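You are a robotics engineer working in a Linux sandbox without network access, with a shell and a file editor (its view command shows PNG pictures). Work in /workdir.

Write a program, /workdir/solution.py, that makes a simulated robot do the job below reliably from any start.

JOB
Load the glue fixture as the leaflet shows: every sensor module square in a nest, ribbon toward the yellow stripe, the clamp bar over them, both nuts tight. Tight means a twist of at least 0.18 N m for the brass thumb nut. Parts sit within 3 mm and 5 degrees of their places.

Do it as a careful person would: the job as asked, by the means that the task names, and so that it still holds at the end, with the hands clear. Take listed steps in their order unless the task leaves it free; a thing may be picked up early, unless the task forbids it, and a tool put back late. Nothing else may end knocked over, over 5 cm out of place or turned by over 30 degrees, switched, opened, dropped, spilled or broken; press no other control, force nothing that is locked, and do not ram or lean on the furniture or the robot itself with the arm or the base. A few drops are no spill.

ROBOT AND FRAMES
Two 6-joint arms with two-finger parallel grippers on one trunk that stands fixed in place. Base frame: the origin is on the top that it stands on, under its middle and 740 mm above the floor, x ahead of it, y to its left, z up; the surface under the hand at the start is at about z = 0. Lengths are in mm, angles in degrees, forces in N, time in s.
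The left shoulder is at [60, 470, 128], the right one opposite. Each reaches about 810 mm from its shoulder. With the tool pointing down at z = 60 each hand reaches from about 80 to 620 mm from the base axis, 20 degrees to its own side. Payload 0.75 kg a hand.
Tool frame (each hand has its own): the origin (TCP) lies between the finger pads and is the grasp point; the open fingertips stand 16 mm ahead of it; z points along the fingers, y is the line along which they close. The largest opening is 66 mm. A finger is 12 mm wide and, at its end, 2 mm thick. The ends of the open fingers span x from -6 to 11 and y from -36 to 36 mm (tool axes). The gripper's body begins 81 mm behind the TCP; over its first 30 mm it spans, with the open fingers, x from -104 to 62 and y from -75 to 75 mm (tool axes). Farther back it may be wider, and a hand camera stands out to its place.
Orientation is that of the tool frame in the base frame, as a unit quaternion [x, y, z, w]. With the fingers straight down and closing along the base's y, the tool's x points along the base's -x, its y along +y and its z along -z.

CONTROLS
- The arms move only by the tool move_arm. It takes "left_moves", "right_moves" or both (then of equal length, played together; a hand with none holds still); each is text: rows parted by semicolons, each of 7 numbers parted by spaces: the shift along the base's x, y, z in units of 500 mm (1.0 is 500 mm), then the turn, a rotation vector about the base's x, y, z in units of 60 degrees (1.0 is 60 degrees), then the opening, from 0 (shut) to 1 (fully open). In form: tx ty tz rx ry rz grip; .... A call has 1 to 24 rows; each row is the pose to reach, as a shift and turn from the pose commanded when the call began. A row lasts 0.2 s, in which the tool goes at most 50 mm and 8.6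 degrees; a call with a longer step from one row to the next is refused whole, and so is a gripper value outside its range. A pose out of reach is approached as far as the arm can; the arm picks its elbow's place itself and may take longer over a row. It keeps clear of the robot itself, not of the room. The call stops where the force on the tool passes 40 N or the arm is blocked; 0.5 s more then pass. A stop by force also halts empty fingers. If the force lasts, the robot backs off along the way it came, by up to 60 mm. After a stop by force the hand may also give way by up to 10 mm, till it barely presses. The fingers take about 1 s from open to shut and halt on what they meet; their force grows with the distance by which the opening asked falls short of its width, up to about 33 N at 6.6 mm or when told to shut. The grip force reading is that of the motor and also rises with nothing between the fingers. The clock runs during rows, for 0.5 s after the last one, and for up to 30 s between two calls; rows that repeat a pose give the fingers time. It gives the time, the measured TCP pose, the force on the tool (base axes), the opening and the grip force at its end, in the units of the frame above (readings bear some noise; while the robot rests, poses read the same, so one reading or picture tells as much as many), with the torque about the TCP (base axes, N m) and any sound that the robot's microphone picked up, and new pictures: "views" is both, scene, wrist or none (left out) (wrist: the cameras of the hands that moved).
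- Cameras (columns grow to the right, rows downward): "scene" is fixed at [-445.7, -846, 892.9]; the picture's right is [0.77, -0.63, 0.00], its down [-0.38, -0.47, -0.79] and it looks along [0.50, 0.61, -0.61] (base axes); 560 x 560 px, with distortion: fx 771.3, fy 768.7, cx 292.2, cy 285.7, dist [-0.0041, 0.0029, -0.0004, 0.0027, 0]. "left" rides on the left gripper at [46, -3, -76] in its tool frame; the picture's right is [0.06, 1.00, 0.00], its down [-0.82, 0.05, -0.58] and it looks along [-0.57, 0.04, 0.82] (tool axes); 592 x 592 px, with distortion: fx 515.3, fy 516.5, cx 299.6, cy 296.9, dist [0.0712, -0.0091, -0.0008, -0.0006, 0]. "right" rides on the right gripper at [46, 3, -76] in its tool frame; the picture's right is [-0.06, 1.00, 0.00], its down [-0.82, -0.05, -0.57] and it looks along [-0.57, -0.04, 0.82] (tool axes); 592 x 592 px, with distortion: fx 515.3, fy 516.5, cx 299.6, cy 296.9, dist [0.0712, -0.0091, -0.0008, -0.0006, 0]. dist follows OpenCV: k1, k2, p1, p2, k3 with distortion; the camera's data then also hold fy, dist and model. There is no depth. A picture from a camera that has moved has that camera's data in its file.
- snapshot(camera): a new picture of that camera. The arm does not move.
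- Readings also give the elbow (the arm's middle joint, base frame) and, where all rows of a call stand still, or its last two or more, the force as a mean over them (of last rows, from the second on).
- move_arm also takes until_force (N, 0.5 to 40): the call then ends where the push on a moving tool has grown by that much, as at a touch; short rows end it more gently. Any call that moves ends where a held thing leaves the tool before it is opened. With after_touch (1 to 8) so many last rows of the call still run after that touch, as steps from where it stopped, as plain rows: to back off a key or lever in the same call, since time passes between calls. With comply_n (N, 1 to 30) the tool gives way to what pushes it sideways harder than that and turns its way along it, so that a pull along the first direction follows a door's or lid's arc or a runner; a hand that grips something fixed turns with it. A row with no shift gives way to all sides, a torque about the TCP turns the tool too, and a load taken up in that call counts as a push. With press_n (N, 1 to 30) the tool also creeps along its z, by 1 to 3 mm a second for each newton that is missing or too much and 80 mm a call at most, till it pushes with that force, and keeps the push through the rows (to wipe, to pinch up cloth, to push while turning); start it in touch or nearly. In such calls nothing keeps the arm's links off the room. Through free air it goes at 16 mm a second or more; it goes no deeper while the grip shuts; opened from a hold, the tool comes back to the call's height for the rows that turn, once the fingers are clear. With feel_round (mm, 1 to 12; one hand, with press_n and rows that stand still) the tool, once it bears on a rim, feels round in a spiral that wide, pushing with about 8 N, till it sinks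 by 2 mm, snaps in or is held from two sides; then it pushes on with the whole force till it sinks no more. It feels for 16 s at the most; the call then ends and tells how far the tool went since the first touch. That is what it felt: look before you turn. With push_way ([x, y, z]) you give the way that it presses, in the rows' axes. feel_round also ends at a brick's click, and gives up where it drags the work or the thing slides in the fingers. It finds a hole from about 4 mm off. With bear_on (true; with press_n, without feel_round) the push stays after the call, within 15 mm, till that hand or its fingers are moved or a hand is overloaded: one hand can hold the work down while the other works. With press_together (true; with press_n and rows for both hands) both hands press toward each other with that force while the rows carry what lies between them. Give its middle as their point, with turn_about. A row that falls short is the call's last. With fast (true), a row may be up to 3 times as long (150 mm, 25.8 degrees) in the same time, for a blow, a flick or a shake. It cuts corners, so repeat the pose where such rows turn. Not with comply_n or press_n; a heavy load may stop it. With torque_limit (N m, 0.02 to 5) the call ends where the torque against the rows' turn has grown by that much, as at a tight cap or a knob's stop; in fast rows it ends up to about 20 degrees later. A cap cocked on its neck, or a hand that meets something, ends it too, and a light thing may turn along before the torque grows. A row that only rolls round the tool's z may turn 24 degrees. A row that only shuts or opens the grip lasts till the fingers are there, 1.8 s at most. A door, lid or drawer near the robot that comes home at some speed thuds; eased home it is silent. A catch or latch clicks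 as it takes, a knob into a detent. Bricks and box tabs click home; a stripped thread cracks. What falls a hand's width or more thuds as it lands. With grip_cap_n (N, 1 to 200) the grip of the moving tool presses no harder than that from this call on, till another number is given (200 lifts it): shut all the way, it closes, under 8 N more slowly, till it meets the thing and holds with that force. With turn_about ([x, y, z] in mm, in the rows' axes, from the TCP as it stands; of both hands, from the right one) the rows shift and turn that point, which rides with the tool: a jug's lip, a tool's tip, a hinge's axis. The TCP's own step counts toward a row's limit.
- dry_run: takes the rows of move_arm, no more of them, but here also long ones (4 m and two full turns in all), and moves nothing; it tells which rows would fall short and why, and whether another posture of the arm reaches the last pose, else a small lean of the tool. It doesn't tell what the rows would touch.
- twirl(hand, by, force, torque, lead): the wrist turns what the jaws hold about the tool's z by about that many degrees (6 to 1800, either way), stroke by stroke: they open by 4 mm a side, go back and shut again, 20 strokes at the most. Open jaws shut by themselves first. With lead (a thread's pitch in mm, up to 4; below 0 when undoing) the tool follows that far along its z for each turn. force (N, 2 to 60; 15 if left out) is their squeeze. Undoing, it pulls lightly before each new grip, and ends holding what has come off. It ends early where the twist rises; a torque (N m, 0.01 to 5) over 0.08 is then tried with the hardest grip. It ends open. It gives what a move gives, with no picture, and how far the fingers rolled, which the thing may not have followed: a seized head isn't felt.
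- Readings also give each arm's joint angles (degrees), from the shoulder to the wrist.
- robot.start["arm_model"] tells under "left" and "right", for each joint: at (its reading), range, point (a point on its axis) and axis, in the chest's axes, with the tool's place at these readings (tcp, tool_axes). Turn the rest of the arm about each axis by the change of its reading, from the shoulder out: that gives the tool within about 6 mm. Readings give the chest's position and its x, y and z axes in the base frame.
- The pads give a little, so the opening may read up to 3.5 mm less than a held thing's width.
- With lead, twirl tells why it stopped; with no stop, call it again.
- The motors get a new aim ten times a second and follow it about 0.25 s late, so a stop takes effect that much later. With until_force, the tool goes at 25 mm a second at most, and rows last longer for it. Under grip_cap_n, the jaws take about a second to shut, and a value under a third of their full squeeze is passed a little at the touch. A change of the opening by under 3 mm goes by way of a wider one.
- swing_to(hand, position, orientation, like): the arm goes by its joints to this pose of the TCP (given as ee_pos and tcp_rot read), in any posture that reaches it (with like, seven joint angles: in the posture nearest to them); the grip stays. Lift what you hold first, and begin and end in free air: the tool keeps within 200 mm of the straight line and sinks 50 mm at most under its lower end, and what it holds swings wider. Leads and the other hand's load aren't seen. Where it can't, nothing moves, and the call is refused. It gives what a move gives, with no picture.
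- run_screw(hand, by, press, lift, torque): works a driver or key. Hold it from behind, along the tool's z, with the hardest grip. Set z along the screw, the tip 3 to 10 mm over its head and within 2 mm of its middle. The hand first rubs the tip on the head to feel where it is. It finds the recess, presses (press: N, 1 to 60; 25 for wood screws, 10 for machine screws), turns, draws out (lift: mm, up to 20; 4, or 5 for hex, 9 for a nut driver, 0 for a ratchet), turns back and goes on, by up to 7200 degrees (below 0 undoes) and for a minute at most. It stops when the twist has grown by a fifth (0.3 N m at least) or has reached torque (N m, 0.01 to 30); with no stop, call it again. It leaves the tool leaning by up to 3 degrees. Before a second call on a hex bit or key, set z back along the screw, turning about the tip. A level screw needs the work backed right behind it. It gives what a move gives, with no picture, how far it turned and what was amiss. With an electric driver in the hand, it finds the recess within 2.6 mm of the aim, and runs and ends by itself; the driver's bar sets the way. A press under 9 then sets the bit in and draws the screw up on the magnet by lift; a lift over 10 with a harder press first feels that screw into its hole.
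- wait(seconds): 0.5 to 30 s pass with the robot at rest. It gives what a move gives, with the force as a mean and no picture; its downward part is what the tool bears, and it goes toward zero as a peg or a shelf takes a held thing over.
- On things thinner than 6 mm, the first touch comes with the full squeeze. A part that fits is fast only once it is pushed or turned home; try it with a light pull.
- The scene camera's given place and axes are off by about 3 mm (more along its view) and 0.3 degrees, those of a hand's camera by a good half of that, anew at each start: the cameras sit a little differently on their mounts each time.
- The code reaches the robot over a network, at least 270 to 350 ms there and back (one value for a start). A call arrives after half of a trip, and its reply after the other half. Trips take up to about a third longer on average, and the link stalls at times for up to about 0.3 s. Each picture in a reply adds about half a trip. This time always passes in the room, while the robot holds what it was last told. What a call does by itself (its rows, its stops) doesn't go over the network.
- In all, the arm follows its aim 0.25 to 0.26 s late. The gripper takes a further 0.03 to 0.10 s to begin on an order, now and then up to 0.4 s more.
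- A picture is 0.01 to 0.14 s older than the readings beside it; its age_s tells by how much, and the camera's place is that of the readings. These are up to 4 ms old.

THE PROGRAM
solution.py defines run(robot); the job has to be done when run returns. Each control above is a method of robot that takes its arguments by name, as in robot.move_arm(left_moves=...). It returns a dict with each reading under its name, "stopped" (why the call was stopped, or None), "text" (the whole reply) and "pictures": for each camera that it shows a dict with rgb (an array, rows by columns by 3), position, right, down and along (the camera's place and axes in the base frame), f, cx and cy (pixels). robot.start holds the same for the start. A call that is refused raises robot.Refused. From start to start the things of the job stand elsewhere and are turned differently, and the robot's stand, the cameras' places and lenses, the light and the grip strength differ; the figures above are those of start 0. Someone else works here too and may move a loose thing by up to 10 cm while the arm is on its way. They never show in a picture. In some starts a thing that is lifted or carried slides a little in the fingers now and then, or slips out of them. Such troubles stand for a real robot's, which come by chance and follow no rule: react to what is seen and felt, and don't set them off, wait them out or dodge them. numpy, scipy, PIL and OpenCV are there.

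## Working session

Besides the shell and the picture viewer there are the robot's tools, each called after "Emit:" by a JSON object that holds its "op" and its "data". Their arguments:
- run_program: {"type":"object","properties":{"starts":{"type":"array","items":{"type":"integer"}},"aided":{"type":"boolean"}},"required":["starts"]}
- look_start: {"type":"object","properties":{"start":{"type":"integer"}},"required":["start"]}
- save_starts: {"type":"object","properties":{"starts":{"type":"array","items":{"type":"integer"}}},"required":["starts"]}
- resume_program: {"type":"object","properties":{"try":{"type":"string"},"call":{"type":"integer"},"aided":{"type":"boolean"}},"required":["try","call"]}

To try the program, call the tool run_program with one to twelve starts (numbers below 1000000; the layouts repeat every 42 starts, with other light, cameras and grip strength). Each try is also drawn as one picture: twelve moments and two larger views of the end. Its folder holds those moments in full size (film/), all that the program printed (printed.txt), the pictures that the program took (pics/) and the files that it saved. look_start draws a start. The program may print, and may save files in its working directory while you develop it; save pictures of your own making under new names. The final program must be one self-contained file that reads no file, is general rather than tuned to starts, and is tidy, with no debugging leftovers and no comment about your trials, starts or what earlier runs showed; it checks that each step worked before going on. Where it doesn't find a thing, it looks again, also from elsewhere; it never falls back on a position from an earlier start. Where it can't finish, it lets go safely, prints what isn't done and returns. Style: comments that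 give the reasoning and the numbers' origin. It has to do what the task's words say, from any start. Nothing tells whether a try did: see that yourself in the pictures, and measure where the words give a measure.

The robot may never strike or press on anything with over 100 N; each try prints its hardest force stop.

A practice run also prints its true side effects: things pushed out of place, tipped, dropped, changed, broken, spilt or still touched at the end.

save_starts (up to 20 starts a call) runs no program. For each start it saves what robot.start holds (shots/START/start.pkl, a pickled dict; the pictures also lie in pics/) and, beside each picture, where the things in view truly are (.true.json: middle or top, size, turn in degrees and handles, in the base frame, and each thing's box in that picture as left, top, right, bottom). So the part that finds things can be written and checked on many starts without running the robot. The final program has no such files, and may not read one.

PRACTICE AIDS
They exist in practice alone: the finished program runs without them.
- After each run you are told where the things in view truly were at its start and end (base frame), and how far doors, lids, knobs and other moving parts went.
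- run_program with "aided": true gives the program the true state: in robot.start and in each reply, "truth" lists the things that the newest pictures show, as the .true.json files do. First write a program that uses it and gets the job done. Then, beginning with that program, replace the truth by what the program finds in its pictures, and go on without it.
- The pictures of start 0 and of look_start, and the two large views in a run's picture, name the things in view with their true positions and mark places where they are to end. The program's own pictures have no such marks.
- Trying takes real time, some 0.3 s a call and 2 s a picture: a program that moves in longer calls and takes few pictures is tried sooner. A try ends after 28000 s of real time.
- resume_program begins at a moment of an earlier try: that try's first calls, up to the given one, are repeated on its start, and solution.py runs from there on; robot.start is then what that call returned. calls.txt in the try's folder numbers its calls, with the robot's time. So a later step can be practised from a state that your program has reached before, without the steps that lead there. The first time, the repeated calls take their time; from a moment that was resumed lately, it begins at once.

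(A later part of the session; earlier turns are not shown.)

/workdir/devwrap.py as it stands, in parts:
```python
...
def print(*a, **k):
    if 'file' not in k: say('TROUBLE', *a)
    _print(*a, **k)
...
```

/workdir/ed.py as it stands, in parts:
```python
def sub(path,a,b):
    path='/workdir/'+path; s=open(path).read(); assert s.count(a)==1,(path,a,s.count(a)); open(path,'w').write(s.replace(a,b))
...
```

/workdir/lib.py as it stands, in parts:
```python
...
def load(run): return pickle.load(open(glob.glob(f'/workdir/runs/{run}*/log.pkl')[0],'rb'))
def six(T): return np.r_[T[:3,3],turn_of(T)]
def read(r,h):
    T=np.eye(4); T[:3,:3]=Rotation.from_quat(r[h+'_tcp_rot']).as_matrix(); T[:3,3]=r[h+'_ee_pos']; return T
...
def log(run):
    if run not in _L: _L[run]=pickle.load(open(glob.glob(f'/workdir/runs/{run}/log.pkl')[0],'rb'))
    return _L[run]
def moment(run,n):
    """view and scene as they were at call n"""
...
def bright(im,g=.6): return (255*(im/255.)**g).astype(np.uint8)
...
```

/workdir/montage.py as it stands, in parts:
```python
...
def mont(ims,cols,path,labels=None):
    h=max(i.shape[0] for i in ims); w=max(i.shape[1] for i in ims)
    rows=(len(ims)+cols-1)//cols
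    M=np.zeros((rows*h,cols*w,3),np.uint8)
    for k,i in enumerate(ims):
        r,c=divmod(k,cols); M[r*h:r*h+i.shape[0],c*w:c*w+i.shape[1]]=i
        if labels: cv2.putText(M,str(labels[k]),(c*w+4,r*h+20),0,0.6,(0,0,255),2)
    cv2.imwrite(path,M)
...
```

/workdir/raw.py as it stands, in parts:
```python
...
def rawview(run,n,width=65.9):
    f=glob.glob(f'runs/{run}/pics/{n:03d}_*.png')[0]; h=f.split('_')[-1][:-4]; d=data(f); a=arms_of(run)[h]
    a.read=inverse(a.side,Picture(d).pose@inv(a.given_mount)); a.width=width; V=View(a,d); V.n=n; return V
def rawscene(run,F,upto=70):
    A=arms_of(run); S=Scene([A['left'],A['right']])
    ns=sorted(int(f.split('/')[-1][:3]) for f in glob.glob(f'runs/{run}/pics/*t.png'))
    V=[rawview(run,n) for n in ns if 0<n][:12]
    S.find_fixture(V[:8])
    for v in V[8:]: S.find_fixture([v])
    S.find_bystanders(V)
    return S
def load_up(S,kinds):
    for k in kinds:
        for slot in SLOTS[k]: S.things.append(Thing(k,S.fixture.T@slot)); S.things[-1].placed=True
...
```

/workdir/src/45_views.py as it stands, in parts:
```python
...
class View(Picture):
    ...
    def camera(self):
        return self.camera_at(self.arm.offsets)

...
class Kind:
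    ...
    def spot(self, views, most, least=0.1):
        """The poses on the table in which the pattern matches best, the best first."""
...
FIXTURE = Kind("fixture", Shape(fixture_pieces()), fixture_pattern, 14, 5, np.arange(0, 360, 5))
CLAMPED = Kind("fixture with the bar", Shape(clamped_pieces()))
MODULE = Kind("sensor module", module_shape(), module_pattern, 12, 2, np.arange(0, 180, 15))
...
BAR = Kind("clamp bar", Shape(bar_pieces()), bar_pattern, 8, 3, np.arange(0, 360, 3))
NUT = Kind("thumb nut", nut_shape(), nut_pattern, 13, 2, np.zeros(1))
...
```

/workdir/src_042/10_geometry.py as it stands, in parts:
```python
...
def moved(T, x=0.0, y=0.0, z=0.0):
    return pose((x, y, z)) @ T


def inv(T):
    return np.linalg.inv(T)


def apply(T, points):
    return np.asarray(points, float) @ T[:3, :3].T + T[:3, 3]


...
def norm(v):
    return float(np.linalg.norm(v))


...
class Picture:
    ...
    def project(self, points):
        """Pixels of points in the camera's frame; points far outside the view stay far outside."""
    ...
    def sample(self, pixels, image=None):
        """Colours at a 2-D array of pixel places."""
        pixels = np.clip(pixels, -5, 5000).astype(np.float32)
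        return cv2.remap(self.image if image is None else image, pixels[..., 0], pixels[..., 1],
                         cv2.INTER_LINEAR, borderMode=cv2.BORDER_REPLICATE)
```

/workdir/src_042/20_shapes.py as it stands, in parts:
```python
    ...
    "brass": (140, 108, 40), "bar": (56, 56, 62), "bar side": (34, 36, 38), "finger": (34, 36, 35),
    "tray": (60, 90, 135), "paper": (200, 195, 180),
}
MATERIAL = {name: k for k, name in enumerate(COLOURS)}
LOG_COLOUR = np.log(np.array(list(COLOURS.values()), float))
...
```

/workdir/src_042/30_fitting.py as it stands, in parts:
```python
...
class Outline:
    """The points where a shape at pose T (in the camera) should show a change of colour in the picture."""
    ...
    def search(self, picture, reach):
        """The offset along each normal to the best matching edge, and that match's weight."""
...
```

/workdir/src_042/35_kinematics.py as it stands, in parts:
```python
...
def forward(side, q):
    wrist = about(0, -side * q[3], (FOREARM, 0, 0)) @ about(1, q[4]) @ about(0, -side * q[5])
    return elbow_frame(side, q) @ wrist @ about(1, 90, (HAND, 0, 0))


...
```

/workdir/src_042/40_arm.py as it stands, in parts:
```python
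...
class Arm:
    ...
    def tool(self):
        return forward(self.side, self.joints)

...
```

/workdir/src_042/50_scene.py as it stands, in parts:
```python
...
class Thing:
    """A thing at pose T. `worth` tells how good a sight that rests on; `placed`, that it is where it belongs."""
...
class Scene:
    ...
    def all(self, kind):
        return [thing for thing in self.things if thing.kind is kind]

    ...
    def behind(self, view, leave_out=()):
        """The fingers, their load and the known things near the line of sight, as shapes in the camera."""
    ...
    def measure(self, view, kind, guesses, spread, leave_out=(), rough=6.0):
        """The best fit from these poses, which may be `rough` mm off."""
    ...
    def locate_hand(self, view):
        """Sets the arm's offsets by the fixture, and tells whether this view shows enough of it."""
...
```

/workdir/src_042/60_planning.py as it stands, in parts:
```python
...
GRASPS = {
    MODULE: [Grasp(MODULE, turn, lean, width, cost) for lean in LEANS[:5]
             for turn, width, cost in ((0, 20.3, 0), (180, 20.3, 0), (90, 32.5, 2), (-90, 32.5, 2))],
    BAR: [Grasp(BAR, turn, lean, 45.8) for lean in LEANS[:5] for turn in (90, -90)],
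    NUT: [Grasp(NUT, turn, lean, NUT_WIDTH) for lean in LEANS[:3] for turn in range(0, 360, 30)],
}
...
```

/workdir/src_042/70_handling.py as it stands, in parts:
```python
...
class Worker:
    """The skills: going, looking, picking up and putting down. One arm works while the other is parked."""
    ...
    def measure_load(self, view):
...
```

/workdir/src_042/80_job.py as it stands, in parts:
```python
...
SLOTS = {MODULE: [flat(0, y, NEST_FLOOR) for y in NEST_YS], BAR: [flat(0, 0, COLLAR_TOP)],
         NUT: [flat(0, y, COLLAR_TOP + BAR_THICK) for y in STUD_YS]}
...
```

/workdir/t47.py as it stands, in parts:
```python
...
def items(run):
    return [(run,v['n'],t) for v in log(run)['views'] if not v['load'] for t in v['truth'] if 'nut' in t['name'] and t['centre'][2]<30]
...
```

```bash
cd /workdir && cat > t63.py <<'E'
from raw import *
def loose(V,S,T,tol=1.0):
    l=Outline(V,CLAMPED.shape,T,S.behind(V,[S.fixture]+S.all(BAR)))
    if not len(l): return 0
    px=tol*V.f/apply(T,l.points)[:,2]
    o,w=l.search(V,8)
    return ((w>.25)&(np.abs(o)<px)).mean()
def probe(V,S,tag):
    a=V.arm; slot=min(SLOTS[NUT],key=lambda s:norm((S.fixture.T@s-a.tool)[:3,3])); R=[]
    for dy in (0,-2.5,2.5):
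        seen=S.measure(V,FIXTURE,[moved(S.fixture.T,y=dy)],(8,8,8,3,3,3),[S.fixture],4)
        y=(inv(S.fixture.T@slot)@V.camera@seen.T@slot)[1,3]
        if all(abs(y-r[0])>.7 for r in R): R.append((y,seen.share,loose(V,S,seen.T)))
    print(tag,' | '.join('%5.1f %.2f %.2f'%r for r in R))
run='045_start226'; S=rawscene(run,None); load_up(S,(MODULE,BAR))
for n in (422,446,559,568,323,325,333,346,348,422,424,444,446,559,561,566,568):
    V=rawview(run,n,24.5); a=V.arm; a.tool=forward(a.side,a.read+a.offsets)
    a.load=Thing(NUT,inv(GRASPS[NUT][0].T)); W=Worker.__new__(Worker); W.scene=S; W.measure_load(V); S.locate_hand(V); a.tool=forward(a.side,a.read+a.offsets)
    probe(V,S,str(n))
for d in sorted(glob.glob('runs/04[01]_*'))[::2]:
    run=d.split('/')[1]
    for l in open(d+'/dev.txt'):
        if 'SCREW' in l:
            n=int(l[1:].split()[0]); V,S=moment(run,n)
            if S.all(BAR) and V.arm.load: probe(V,S,run[-8:]+' %d'%n)
E
python t63.py
```

```text
422  -0.2 0.95 0.76 |   1.7 0.90 0.69
446   0.4 0.96 0.66 |   2.1 0.88 0.66
559   0.2 0.95 0.82 |   2.1 0.85 0.68
568   0.1 0.98 0.71 |   3.4 0.86 0.51
323   0.1 0.92 0.60 |   2.3 0.89 0.45
325  -0.0 0.90 0.61 |   2.3 0.87 0.44
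333   0.2 0.90 0.53 |  -1.3 0.62 0.51 |   2.6 0.88 0.45
346   0.2 0.95 0.56 |  -1.1 0.63 0.51 |   2.6 0.87 0.45
348   0.1 0.94 0.53 |  -1.2 0.58 0.49 |   2.6 0.89 0.44
422  -0.2 0.97 0.75 |   1.6 0.90 0.69
424   0.2 0.95 0.63 |   1.8 0.89 0.70
444   0.3 0.96 0.65 |   2.0 0.89 0.65
446   0.2 0.96 0.66 |   1.9 0.90 0.68
559   0.2 0.95 0.82 |   1.9 0.88 0.63
561   0.4 0.95 0.84 |   2.5 0.86 0.59
566   0.2 0.99 0.72 |   3.4 0.83 0.51
568   0.1 0.97 0.72 |   3.4 0.87 0.50
_start25 315   0.1 0.97 0.73 |   2.0 0.93 0.69
_start25 465  -0.4 0.97 0.59 |  -2.6 0.89 0.43 |   1.5 0.59 0.51
_start37 323   0.4 0.93 0.73 |  -2.1 0.67 0.64 |   2.5 0.90 0.68
_start37 511   0.2 0.92 0.70 |  -1.8 0.88 0.61
_start66 538  -0.3 0.93 0.63 |  -2.7 0.89 0.62
_start81 308   0.1 0.94 0.83 |   2.1 0.92 0.67
_start81 455  -0.2 0.92 0.79 |  -2.2 0.88 0.61
start108 423  -0.1 0.92 0.66 |   2.6 0.91 0.43
start108 602  -0.1 0.93 0.51 |  -2.2 0.85 0.44
start123 370  -0.0 0.95 0.65 |  -1.3 0.69 0.40 |   2.7 0.89 0.63
_start62 425  -0.2 0.94 0.65 |  -1.2 0.64 0.81 |   2.3 0.89 0.46
_start62 624  -0.1 0.97 0.59 |  -2.3 0.91 0.45
_start68 345   0.0 0.92 0.57 |   2.5 0.84 0.42
_start68 457  -0.0 0.93 0.71 |  -1.9 0.88 0.64
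```

```bash
cd /workdir && cat > t64.py <<'E'
from raw import *
ims=[]
def prof(V,S,tag):
    seen=S.measure(V,FIXTURE,[S.fixture.T],(8,8,8,3,3,3),[S.fixture],4)
    e=np.sign(apply(inv(S.fixture.T),V.arm.tool[:3,3])[1]); xs=np.linspace(-45,45,300)
    top=V.project(apply(seen.T,np.c_[xs,np.full(300,e*137.3),np.full(300,12.1)])); bot=V.project(apply(seen.T,np.c_[xs,np.full(300,e*137.3),np.zeros(300)]))
    t=np.linspace(-1,2,90); P=top[None]+t[:,None,None]*(bot-top)[None]
    im=V.sample(P,V.rgb.astype(np.float32))[...,::-1].astype(np.uint8).copy()
    im[30,:12]=im[60,:12]=(0,0,255); im=cv2.resize(bright(im),None,fx=1.3,fy=1.6); cv2.putText(im,tag+' %.0fpx'%np.linalg.norm(top-bot,axis=1).mean(),(20,14),0,.5,(0,0,255)); ims.append(im)
    c=V.sample(P)[:,100:200].mean(1); print(tag,c[[22,38,52,66,75]].round().astype(int).tolist())
run='045_start226'; S=rawscene(run,None); load_up(S,(MODULE,BAR))
for n in (422,446,559,568,323,346):
    V=rawview(run,n,24.5); a=V.arm; a.tool=forward(a.side,a.read+a.offsets)
    a.load=Thing(NUT,inv(GRASPS[NUT][0].T)); S.locate_hand(V); a.tool=forward(a.side,a.read+a.offsets)
    prof(V,S,str(n))
for d in sorted(glob.glob('runs/04[01]_*')):
    run=d.split('/')[1]
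    for l in open(d+'/dev.txt'):
        if 'SCREW' in l:
            n=int(l[1:].split()[0]); V,S=moment(run,n)
            if S.all(BAR) and V.arm.load: prof(V,S,run[-8:]+' %d'%n)
mont(ims,4,'m.png')
E
python t64.py
```

```text
422 [[127, 133, 127], [93, 104, 96], [72, 87, 78], [57, 73, 65], [58, 74, 66]]
446 [[101, 106, 101], [78, 88, 81], [61, 75, 67], [46, 59, 52], [46, 60, 53]]
559 [[135, 142, 137], [91, 102, 95], [69, 85, 76], [57, 71, 63], [49, 62, 55]]
568 [[118, 124, 119], [87, 99, 92], [66, 82, 73], [50, 63, 56], [45, 58, 52]]
323 [[113, 118, 113], [87, 98, 91], [64, 80, 71], [50, 63, 56], [50, 64, 57]]
346 [[106, 112, 107], [84, 95, 88], [62, 78, 69], [47, 60, 54], [48, 62, 55]]
_start25 315 [[127, 121, 114], [97, 98, 88], [74, 83, 72], [60, 68, 59], [55, 65, 56]]
_start25 465 [[147, 141, 133], [85, 92, 81], [70, 78, 68], [52, 62, 53], [54, 65, 56]]
_start33 300 [[160, 162, 158], [118, 125, 119], [92, 109, 99], [78, 92, 84], [70, 87, 78]]
_start33 446 [[162, 166, 162], [90, 106, 97], [79, 92, 85], [61, 77, 69], [64, 81, 73]]
_start37 323 [[121, 127, 130], [93, 105, 101], [71, 89, 83], [55, 71, 66], [52, 69, 64]]
_start37 511 [[128, 136, 139], [73, 90, 86], [63, 78, 75], [49, 65, 62], [52, 69, 65]]
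_start66 538 [[140, 141, 133], [82, 94, 83], [69, 81, 71], [53, 66, 57], [56, 70, 61]]
_start79 335 [[157, 157, 155], [118, 129, 120], [84, 102, 92], [67, 82, 74], [70, 86, 78]]
_start79 549 [[194, 199, 195], [108, 124, 115], [92, 107, 99], [72, 90, 81], [75, 94, 86]]
_start81 308 [[159, 165, 166], [123, 135, 130], [95, 116, 107], [76, 94, 87], [70, 90, 83]]
_start81 455 [[167, 175, 176], [98, 117, 111], [84, 101, 96], [65, 84, 79], [68, 89, 83]]
_start83 275 [[126, 128, 125], [103, 110, 104], [75, 90, 81], [57, 69, 62], [55, 69, 62]]
_start83 407 [[148, 149, 146], [87, 100, 92], [75, 87, 80], [58, 72, 65], [61, 77, 70]]
start108 423 [[123, 122, 114], [92, 98, 87], [67, 80, 68], [52, 62, 53], [51, 62, 53]]
start108 602 [[137, 140, 134], [82, 95, 85], [69, 81, 72], [54, 69, 60], [57, 73, 64]]
start123 370 [[133, 136, 131], [108, 119, 109], [77, 95, 84], [58, 72, 64], [58, 74, 66]]
start125 374 [[113, 108, 103], [89, 92, 84], [63, 73, 63], [47, 55, 48], [47, 56, 48]]
start125 478 [[162, 157, 148], [93, 103, 90], [81, 90, 79], [63, 75, 65], [66, 79, 68]]
_start62 425 [[117, 113, 104], [94, 98, 87], [67, 79, 66], [51, 60, 51], [48, 58, 49]]
_start62 624 [[140, 135, 121], [84, 92, 77], [70, 79, 66], [52, 62, 51], [54, 65, 53]]
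_start67 384 [[133, 133, 131], [104, 111, 107], [74, 89, 81], [56, 68, 62], [55, 67, 61]]
_start67 512 [[164, 167, 165], [89, 104, 96], [77, 90, 83], [61, 77, 70], [64, 81, 74]]
_start68 345 [[126, 132, 132], [100, 112, 109], [74, 92, 85], [57, 71, 66], [55, 70, 65]]
_start68 457 [[149, 151, 150], [87, 99, 93], [75, 86, 81], [57, 70, 64], [59, 73, 67]]
_start75 539 [[126, 123, 110], [95, 100, 86], [72, 83, 69], [57, 67, 55], [52, 62, 51]]
_start75 683 [[163, 159, 146], [91, 101, 87], [79, 88, 76], [61, 74, 62], [64, 78, 66]]
```

View /workdir/m.png

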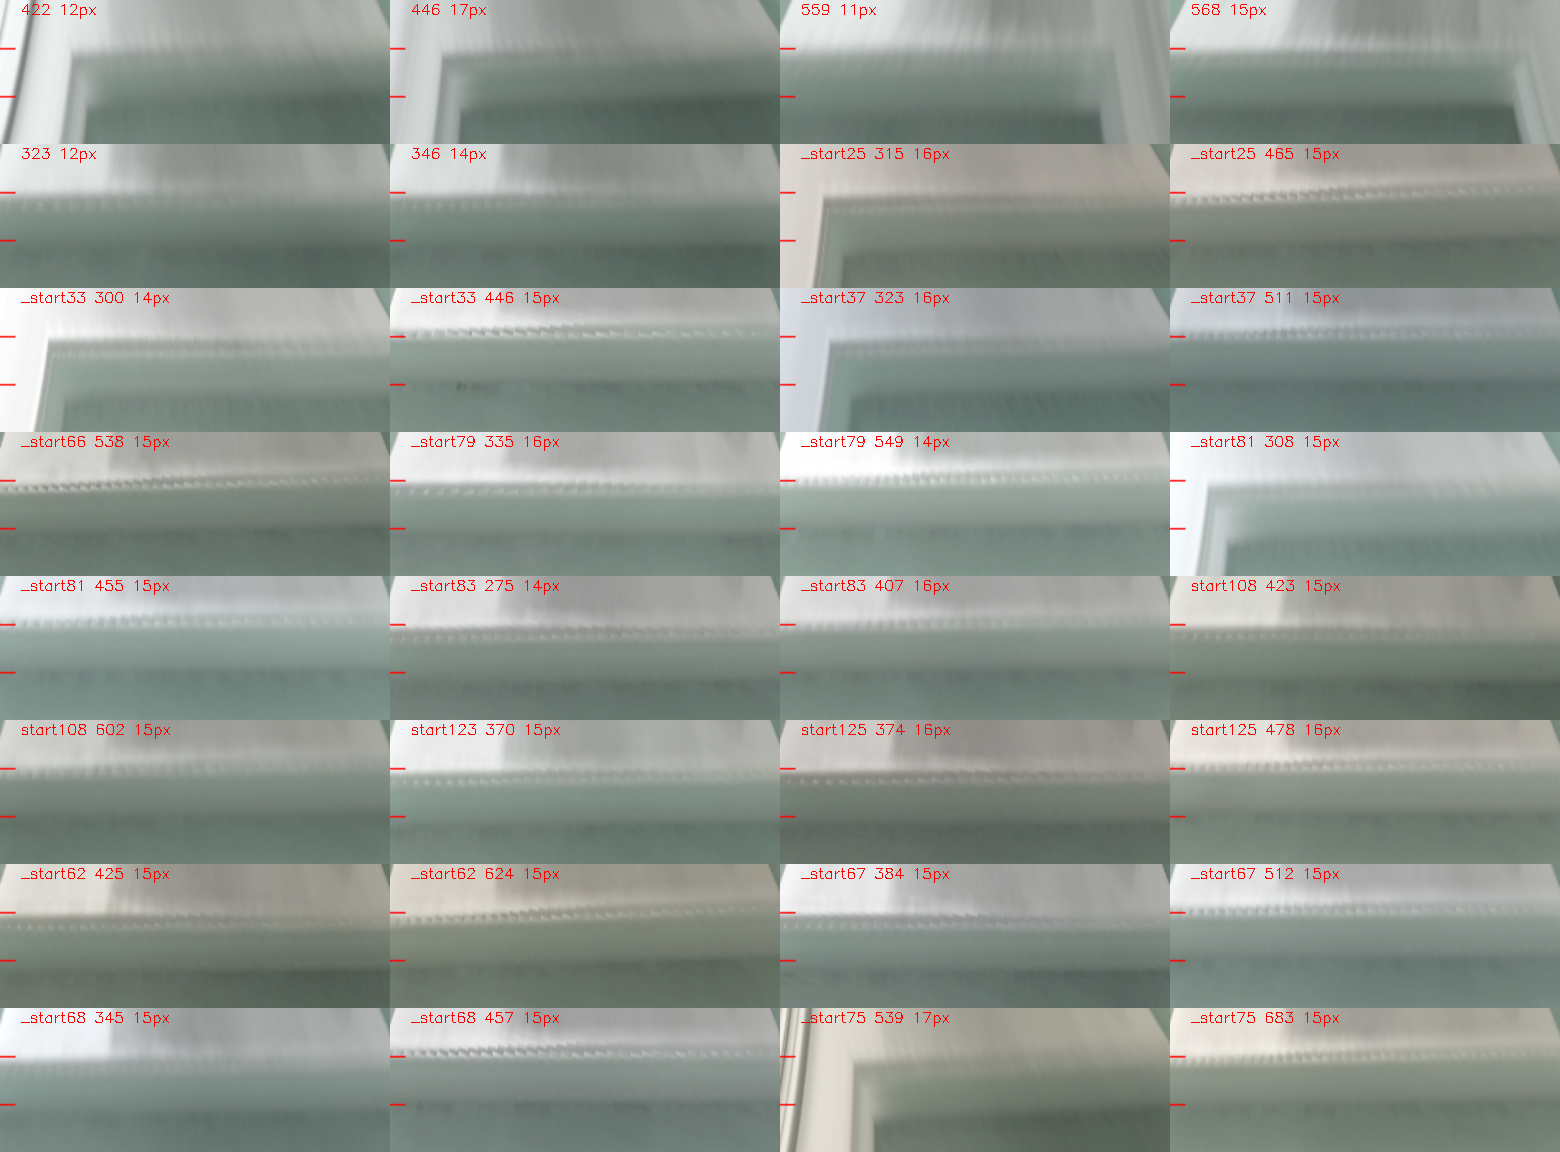

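```bash
cd /workdir && cp src_042/25_models.py src_042/45_views.py src/ && cat > e10.py <<'E'
from ed import sub
sub('src/20_shapes.py','''    "tray": (60, 90, 135), "paper": (200, 195, 180),
''','''    "tray": (60, 90, 135), "paper": (200, 195, 180),
    "plate side": (112, 135, 123),  # it mirrors the table, yet is lighter than the shadow at its foot
''')
E
python e10.py; cat > t65.py <<'E'
from raw import *
import copy
NEW=copy.copy(FIXTURE); NEW.shape=copy.copy(FIXTURE.shape); NEW.shape.material=FIXTURE.shape.material.copy(); NEW.shape.material[0]=MATERIAL['plate side']
out={}
for d in sorted(glob.glob('runs/04[01]_*')):
    run=d.split('/')[1]; L=open(d+'/dev.txt').read().split('\n')
    for i,l in enumerate(L):
        if 'off_slot' in l and not any('off_slot' in m or 'TROUBLE' in m for m in L[i+1:i+5]) and any('SCREW' in m or 'opening' in m for m in L[i+1:i+4]):
            n=int(l[1:].split()[0]); V,S=moment(run,n); a=V.arm
            if not a.load: continue
            W=Worker.__new__(Worker); W.scene=S; W.measure_load(V); K=a.load.kind
            slot=min(SLOTS[K],key=lambda s:norm((S.fixture.T@s-a.tool)[:3,3])); row=[]; txt=''
            for kind in (FIXTURE,NEW):
                R=[]
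                for dy in (0,-2.5,2.5) if K is not MODULE else (0,):
                    seen=S.measure(V,kind,[moved(S.fixture.T,y=dy)],(8,8,8,3,3,3),[S.fixture],4)
                    r=(inv(seen.T@slot)@inv(a.mount)@a.load.T)[:3,3]
                    if all(norm(r-x[:3])>1 for x in R): R.append(np.r_[r,seen.share,seen.count])
                row.append(R[0]); txt+=' %s  others %s |'%(R[0],[round(x[3],2).item() for x in R[1:]])
            if K is not MODULE: print(K.name[-3:],run[-5:],n,txt)
            out.setdefault(K.name,[]).append(row)
for k,v in out.items(): v=np.array(v); print(k,len(v),'\nmean\n',v.mean(0),'\nsd\n',v.std(0),'\nmin share',v[:,:,3].min(0))
E
python t65.py
```

```text
bar art25 242  [ -0.89  -0.76  -0.06   0.97 256.  ]  others [] | [ -0.89  -0.76  -0.06   0.97 256.  ]  others [] |
nut art25 465  [ -2.2   -0.09   6.11   0.97 232.  ]  others [0.89, 0.59] | [ -1.61  -0.13   6.27   0.97 324.  ]  others [0.65, 0.69] |
bar art33 259  [ -0.89  -0.29   0.01   0.95 258.  ]  others [] | [ -0.89  -0.29   0.01   0.95 258.  ]  others [] |
nut art33 446  [ -0.57   0.09   6.42   0.94 252.  ]  others [0.87] | [ -1.19  -0.08   6.45   0.97 354.  ]  others [0.66, 0.7] |
bar art37 285  [ -0.86  -0.43   1.76   0.92 247.  ]  others [] | [ -0.86  -0.43   1.76   0.92 247.  ]  others [] |
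nut art37 323  [ -2.13   0.43   5.54   0.93 275.  ]  others [0.67, 0.9] | [ -0.06   0.9    6.26   0.96 353.  ]  others [0.71, 0.76] |
nut art37 511  [ -0.57   0.08   6.42   0.92 231.  ]  others [0.88, 0.95] | [ -1.05  -0.23   6.39   0.98 337.  ]  others [0.65, 0.69] |
bar art66 328  [  0.47  -0.68   0.04   1.   236.  ]  others [1.0, 0.99] | [  0.47  -0.68   0.04   1.   236.  ]  others [1.0, 0.99] |
nut art66 538  [ -1.83  -0.21   6.28   0.93 300.  ]  others [0.89, 0.95] | [ -1.1   -0.3    6.33   0.97 399.  ]  others [0.7, 0.7] |
bar art79 287  [ -1.05  -0.45  -0.44   0.93 336.  ]  others [] | [ -1.05  -0.45  -0.44   0.93 336.  ]  others [] |
nut art79 335  [ -0.29   1.13   6.58   0.96 303.  ]  others [0.68, 0.88] | [ -0.48   1.07   6.49   0.94 384.  ]  others [0.72, 0.69] |
nut art79 549  [ -1.13  -0.09   6.45   0.94 222.  ]  others [0.89] | [ -1.32  -0.31   6.49   0.97 312.  ]  others [0.65, 0.67] |
bar art81 260  [  0.44   1.93  -0.42   0.94 254.  ]  others [] | [  0.44   1.93  -0.42   0.94 254.  ]  others [] |
nut art81 308  [ -1.63   0.24   5.67   0.94 271.  ]  others [0.92] | [  0.01   0.61   6.31   0.97 350.  ]  others [0.72, 0.75] |
nut art81 455  [ -0.62   0.04   6.43   0.92 295.  ]  others [0.88] | [ -0.94  -0.27   6.43   0.96 396.  ]  others [0.67, 0.68] |
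bar art83 242  [ -0.56  -1.69   1.55   0.99 298.  ]  others [] | [ -0.56  -1.69   1.55   0.99 298.  ]  others [] |
nut art83 275  [ -1.09   0.51   6.     0.95 226.  ]  others [0.89] | [ -1.53   0.4    5.83   0.95 327.  ]  others [0.67, 0.66] |
nut art83 407  [ -0.89  -0.02   6.45   0.95 244.  ]  others [0.86] | [ -0.64  -0.38   6.49   0.95 329.  ]  others [0.64, 0.69] |
bar rt108 347  [ -0.92   1.02  -0.13   0.97 267.  ]  others [] | [ -0.92   1.02  -0.13   0.97 267.  ]  others [] |
nut rt108 423  [ -0.47   0.59   6.18   0.92 237.  ]  others [0.91] | [ -1.4    0.37   5.98   0.97 366.  ]  others [0.64, 0.67] |
nut rt108 602  [ -1.56  -0.12   6.34   0.93 234.  ]  others [0.85] | [ -0.79  -0.4    6.45   0.97 327.  ]  others [0.63, 0.69] |
bar rt121 332  [ -0.88  -0.96  -0.4    0.97 321.  ]  others [] | [ -0.88  -0.96  -0.4    0.97 321.  ]  others [] |
bar rt123 302  [ -0.15   0.21  -0.49   0.92 342.  ]  others [] | [ -0.15   0.21  -0.49   0.92 342.  ]  others [] |
nut rt123 370  [ -1.28   0.55   6.04   0.95 279.  ]  others [0.69, 0.89] | [ -1.5    0.43   5.92   0.98 371.  ]  others [0.71, 0.66] |
bar rt125 293  [ -0.21  -0.1   -0.09   0.93 248.  ]  others [] | [ -0.21  -0.1   -0.09   0.93 248.  ]  others [] |
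nut rt125 374  [ -0.98   0.61   6.22   0.97 227.  ]  others [0.59, 0.9] | [ -1.27   0.48   6.04   0.99 327.  ]  others [0.66, 0.65] |
nut rt125 478  [ -0.64  -0.02   6.52   0.93 252.  ]  others [0.86, 0.93] | [ -0.99  -0.39   6.47   0.99 358.  ]  others [0.65, 0.71] |
bar art62 317  [ -0.29  -3.6   -0.37   0.86 313.  ]  others [0.87] | [ -0.29  -3.6   -0.37   0.86 313.  ]  others [0.87] |
nut art62 425  [ -0.96   0.5    6.07   0.94 255.  ]  others [0.64, 0.89] | [ -2.15   0.21   5.87   0.91 367.  ]  others [0.68, 0.67] |
nut art62 624  [ -2.2   -0.1    6.08   0.97 234.  ]  others [0.91, 0.99] | [ -1.56  -0.14   6.27   0.98 328.  ]  others [0.66, 0.68] |
bar art67 281  [ -0.78  -0.95  -0.42   0.97 330.  ]  others [] | [ -0.78  -0.95  -0.42   0.97 330.  ]  others [] |
nut art67 384  [ -0.42   0.6    6.16   0.98 272.  ]  others [0.89] | [ -0.21   0.64   6.28   0.91 325.  ]  others [0.72, 0.68] |
nut art67 512  [ -0.62   0.16   6.29   0.92 233.  ]  others [0.89] | [ -0.99  -0.23   6.25   0.97 338.  ]  others [0.66, 0.69] |
bar art68 274  [ -0.23   0.61  -0.2    0.96 323.  ]  others [] | [ -0.23   0.61  -0.2    0.96 323.  ]  others [] |
nut art68 345  [ -1.4    0.55   6.1    0.92 239.  ]  others [0.84] | [ -1.82   0.42   5.95   0.95 336.  ]  others [0.68, 0.63] |
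nut art68 457  [ -0.4    0.15   6.44   0.93 241.  ]  others [0.88, 0.92] | [ -0.57   0.05   6.58   0.96 338.  ]  others [0.66, 0.7] |
bar art75 320  [ -0.15   1.01  -0.17   0.94 253.  ]  others [] | [ -0.15   1.01  -0.17   0.94 253.  ]  others [] |
nut art75 539  [ -2.93   0.16   4.3    0.97 239.  ]  others [0.94] | [  0.34   0.9    5.97   0.97 306.  ]  others [0.68, 0.96] |
nut art75 683  [ -1.62   0.     6.19   0.93 240.  ]  others [0.86] | [ -0.92  -0.28   6.31   0.98 338.  ]  others [0.65, 0.7] |
sensor module 64 
mean
 [[  0.14   0.27   0.56   0.87 532.97]
 [  0.14   0.27   0.56   0.87 532.97]] 
sd
 [[  0.41   0.5    0.33   0.06 174.89]
 [  0.41   0.5    0.33   0.06 174.89]] 
min share [0.67 0.67]
clamp bar 15 
mean
 [[ -0.46  -0.34   0.01   0.95 285.47]
 [ -0.46  -0.34   0.01   0.95 285.47]] 
sd
 [[ 0.48  1.25  0.67  0.03 37.11]
 [ 0.48  1.25  0.67  0.03 37.11]] 
min share [0.86 0.86]
thumb nut 24 
mean
 [[ -1.18   0.24   6.14   0.94 251.38]
 [ -0.99   0.14   6.25   0.96 345.42]] 
sd
 [[ 0.69  0.32  0.46  0.02 23.91]
 [ 0.6   0.46  0.22  0.02 24.35]] 
min share [0.92 0.91]
```

```bash
cd /workdir && cat > t66.py <<'E'
from raw import *
import copy
NEW=copy.copy(FIXTURE); NEW.shape=copy.copy(FIXTURE.shape); NEW.shape.material=FIXTURE.shape.material.copy(); NEW.shape.material[0]=MATERIAL['plate side']
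rows=[]
for d in sorted(glob.glob('runs/04[01]_*'))[int(sys.argv[1])::2]:
    run=d.split('/')[1]; vs=log(run)['views']; last=vs[-1]
    for k,v in enumerate(vs):
        if k>=12 and k%4: continue
        V,S=moment(run,v['n'])
        if k<12:
            T=FIXTURE.spot([V],most=1,least=.04)
            if not T: continue
            r=[S.measure(V,kind,T,(30,30,30,10,10,10),[S.fixture],12) for kind in (FIXTURE,NEW)]
        else: r=[S.measure(V,kind,[S.fixture.T],(8,8,8,3,3,3),[S.fixture],4) for kind in (FIXTURE,NEW)]
        if r[0].count>100:
            dd=six(inv(r[0].T)@r[1].T); rows.append((k<12,r[0].share,r[1].share,r[0].count,r[1].count,norm(dd[:3]),norm(dd[3:])))
            if r[0].share>.6 and (r[1].share<r[0].share-.08 or norm(dd[:3])>1.5): print(run,v['n'],np.array(rows[-1]))
    _L=None
R=np.array(rows,float)
for s in (1,0): X=R[(R[:,0]==s)&(R[:,1]>.6)]; print(s,len(X),X.mean(0),np.percentile(X[:,2]-X[:,1],[0,5,50,95]),np.percentile(X[:,5],[50,90,99]))
E
(python t66.py 0 > a.txt &  python t66.py 1 > b.txt; wait); cat a.txt b.txt
```

```text
040_start25 5 [  1.     1.     0.9  241.   242.     0.1    0.04]
040_start25 7 [  1.     0.94   0.81 152.   152.     0.17   0.11]
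040_start25 19 [  1.     0.95   0.84 389.   395.     1.87   0.65]
040_start25 313 [  0.     0.95   0.98 258.   343.     2.49   2.76]
040_start37 5 [  1.     1.     0.95 322.   359.     5.55   3.26]
040_start37 15 [  1.     0.93   0.85 370.   370.     0.71   0.37]
040_start37 19 [  1.     0.98   0.89 214.   228.     1.64   0.47]
040_start37 21 [  1.     0.96   0.87 200.   201.     0.34   0.07]
040_start37 86 [  0.     0.89   0.77 656.   627.     1.78   0.74]
040_start37 292 [  0.     0.9    0.8  418.   492.     0.85   0.36]
040_start37 323 [  0.     0.93   0.96 275.   353.     2.37   2.66]
040_start66 17 [  1.     0.96   0.87 479.   508.     4.02   2.06]
040_start66 19 [  1.     0.94   0.83 239.   243.     1.08   0.24]
040_start81 5 [  1.     0.99   0.96 289.   331.     6.31   3.56]
040_start81 276 [  0.     0.95   0.77 150.   139.     2.72   0.8 ]
040_start81 296 [  0.     0.96   0.97 272.   340.     2.04   2.34]
040_start81 307 [  0.     0.93   0.97 267.   348.     2.05   2.17]
041_start108 17 [  1.     0.95   0.94 495.   570.     6.81   3.38]
041_start108 19 [  1.     0.89   0.78 260.   261.     0.17   0.04]
041_start108 357 [  0.     0.72   0.78 274.   334.     2.41   1.11]
041_start108 379 [  0.     0.62   0.64 221.   251.     3.39   1.42]
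041_start123 5 [  1.     1.     0.96 307.   345.     4.88   3.11]
041_start123 21 [  1.     0.96   0.87 192.   193.     0.54   0.07]
041_start123 324 [  0.     0.92   0.85 134.   143.    12.61   5.07]
041_start123 339 [  0.     0.96   0.84 180.   187.    12.07   3.28]
041_start62 19 [  1.     0.94   0.82 271.   272.     0.85   0.2 ]
041_start62 389 [  0.     0.77   0.82 297.   361.     3.39   2.12]
041_start68 4 [  1.     0.99   0.95 371.   413.     5.18   2.79]
041_start68 14 [  1.     0.97   0.88 393.   392.     0.35   0.15]
041_start68 18 [  1.     0.96   0.88 220.   226.     0.42   0.15]
041_start68 20 [  1.     0.98   0.88 181.   182.     0.37   0.07]
041_start68 228 [  0.     0.93   0.89 141.   192.     2.82   4.02]
041_start68 242 [  0.     0.79   0.82 178.   244.     5.19   3.02]
041_start68 306 [  0.     0.93   0.85 177.   194.    11.95   2.85]
1 70 [  1.     0.95   0.92 697.71 703.8    0.69   0.34] [-0.13 -0.11 -0.01  0.  ] [0.12 1.67 6.47]
0 137 [  0.     0.91   0.9  474.88 496.12   0.57   0.34] [-0.18 -0.06  0.    0.04] [ 0.    1.49 12.03]
040_start33 5 [  1.     0.99   0.89 223.   223.     0.07   0.08]
040_start33 7 [  1.     1.     0.88 177.   176.     0.27   0.33]
040_start33 19 [  1.     0.94   0.83 366.   366.     1.04   0.37]
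040_start33 136 [  0.     0.9    0.77 278.   274.     4.01   0.5 ]
040_start33 296 [  0.     0.96   0.82 269.   283.     1.25   2.39]
040_start33 410 [  0.     0.89   0.88 203.   228.     2.97   1.19]
040_start41 5 [  1.     0.97   0.86 512.   518.     1.9    0.84]
040_start41 15 [  1.     0.97   0.88 270.   287.     4.26   3.1 ]
040_start79 5 [  1.     0.99   0.92 315.   344.     5.01   2.94]
040_start79 19 [  1.     0.98   0.87 167.   178.     1.86   0.45]
040_start79 21 [  1.     0.97   0.86 169.   172.     0.34   0.06]
040_start83 5 [  1.     0.97   0.87 508.   515.     3.37   1.39]
040_start83 15 [  1.     0.97   0.96 268.   312.     5.46   3.5 ]
040_start83 251 [  0.     0.82   0.88 468.   581.     2.35   0.84]
040_start83 370 [  0.     0.8    0.82 199.   268.     2.25   1.37]
041_start121 5 [  1.     0.99   0.95 318.   357.     5.94   3.36]
041_start121 19 [  1.     0.99   0.89 208.   207.     0.34   0.09]
041_start121 21 [  1.     0.96   0.86 189.   190.     0.24   0.04]
041_start121 362 [  0.     0.97   0.94 110.   159.     5.8    1.95]
041_start125 5 [  1.     0.97   0.87 506.   513.     2.3    1.  ]
041_start125 15 [  1.     0.97   0.91 251.   282.     4.91   3.25]
041_start67 5 [  1.     1.     0.9  244.   245.     0.13   0.05]
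041_start67 7 [  1.     0.93   0.82 171.   172.     0.27   0.07]
041_start67 19 [  1.     0.96   0.85 386.   388.     2.09   0.68]
041_start67 224 [  0.     0.87   0.79 140.   148.     0.39   1.41]
041_start75 4 [  1.     0.99   0.89 214.   227.     0.95   0.64]
041_start75 6 [  1.     0.76   0.65 121.   119.     0.92   0.18]
041_start75 18 [  1.     0.95   0.83 333.   334.     2.01   0.64]
041_start75 330 [  0.     0.69   0.79 276.   362.     2.9    1.24]
041_start75 383 [  0.     0.82   0.9  143.   181.     2.54   0.67]
041_start75 431 [  0.     0.65   0.71 231.   306.     5.32   0.99]
041_start75 528 [  0.     0.97   0.88 235.   267.     2.48   2.33]
041_start75 658 [  0.     0.82   0.78 178.   207.     2.16   0.99]
1 71 [  1.     0.95   0.91 692.31 697.48   0.7    0.35] [-0.12 -0.11 -0.    0.  ] [0.07 2.09 5.6 ]
0 141 [  0.     0.89   0.89 505.09 522.65   0.3    0.18] [-0.14 -0.06  0.    0.04] [0.   0.45 4.79]
```

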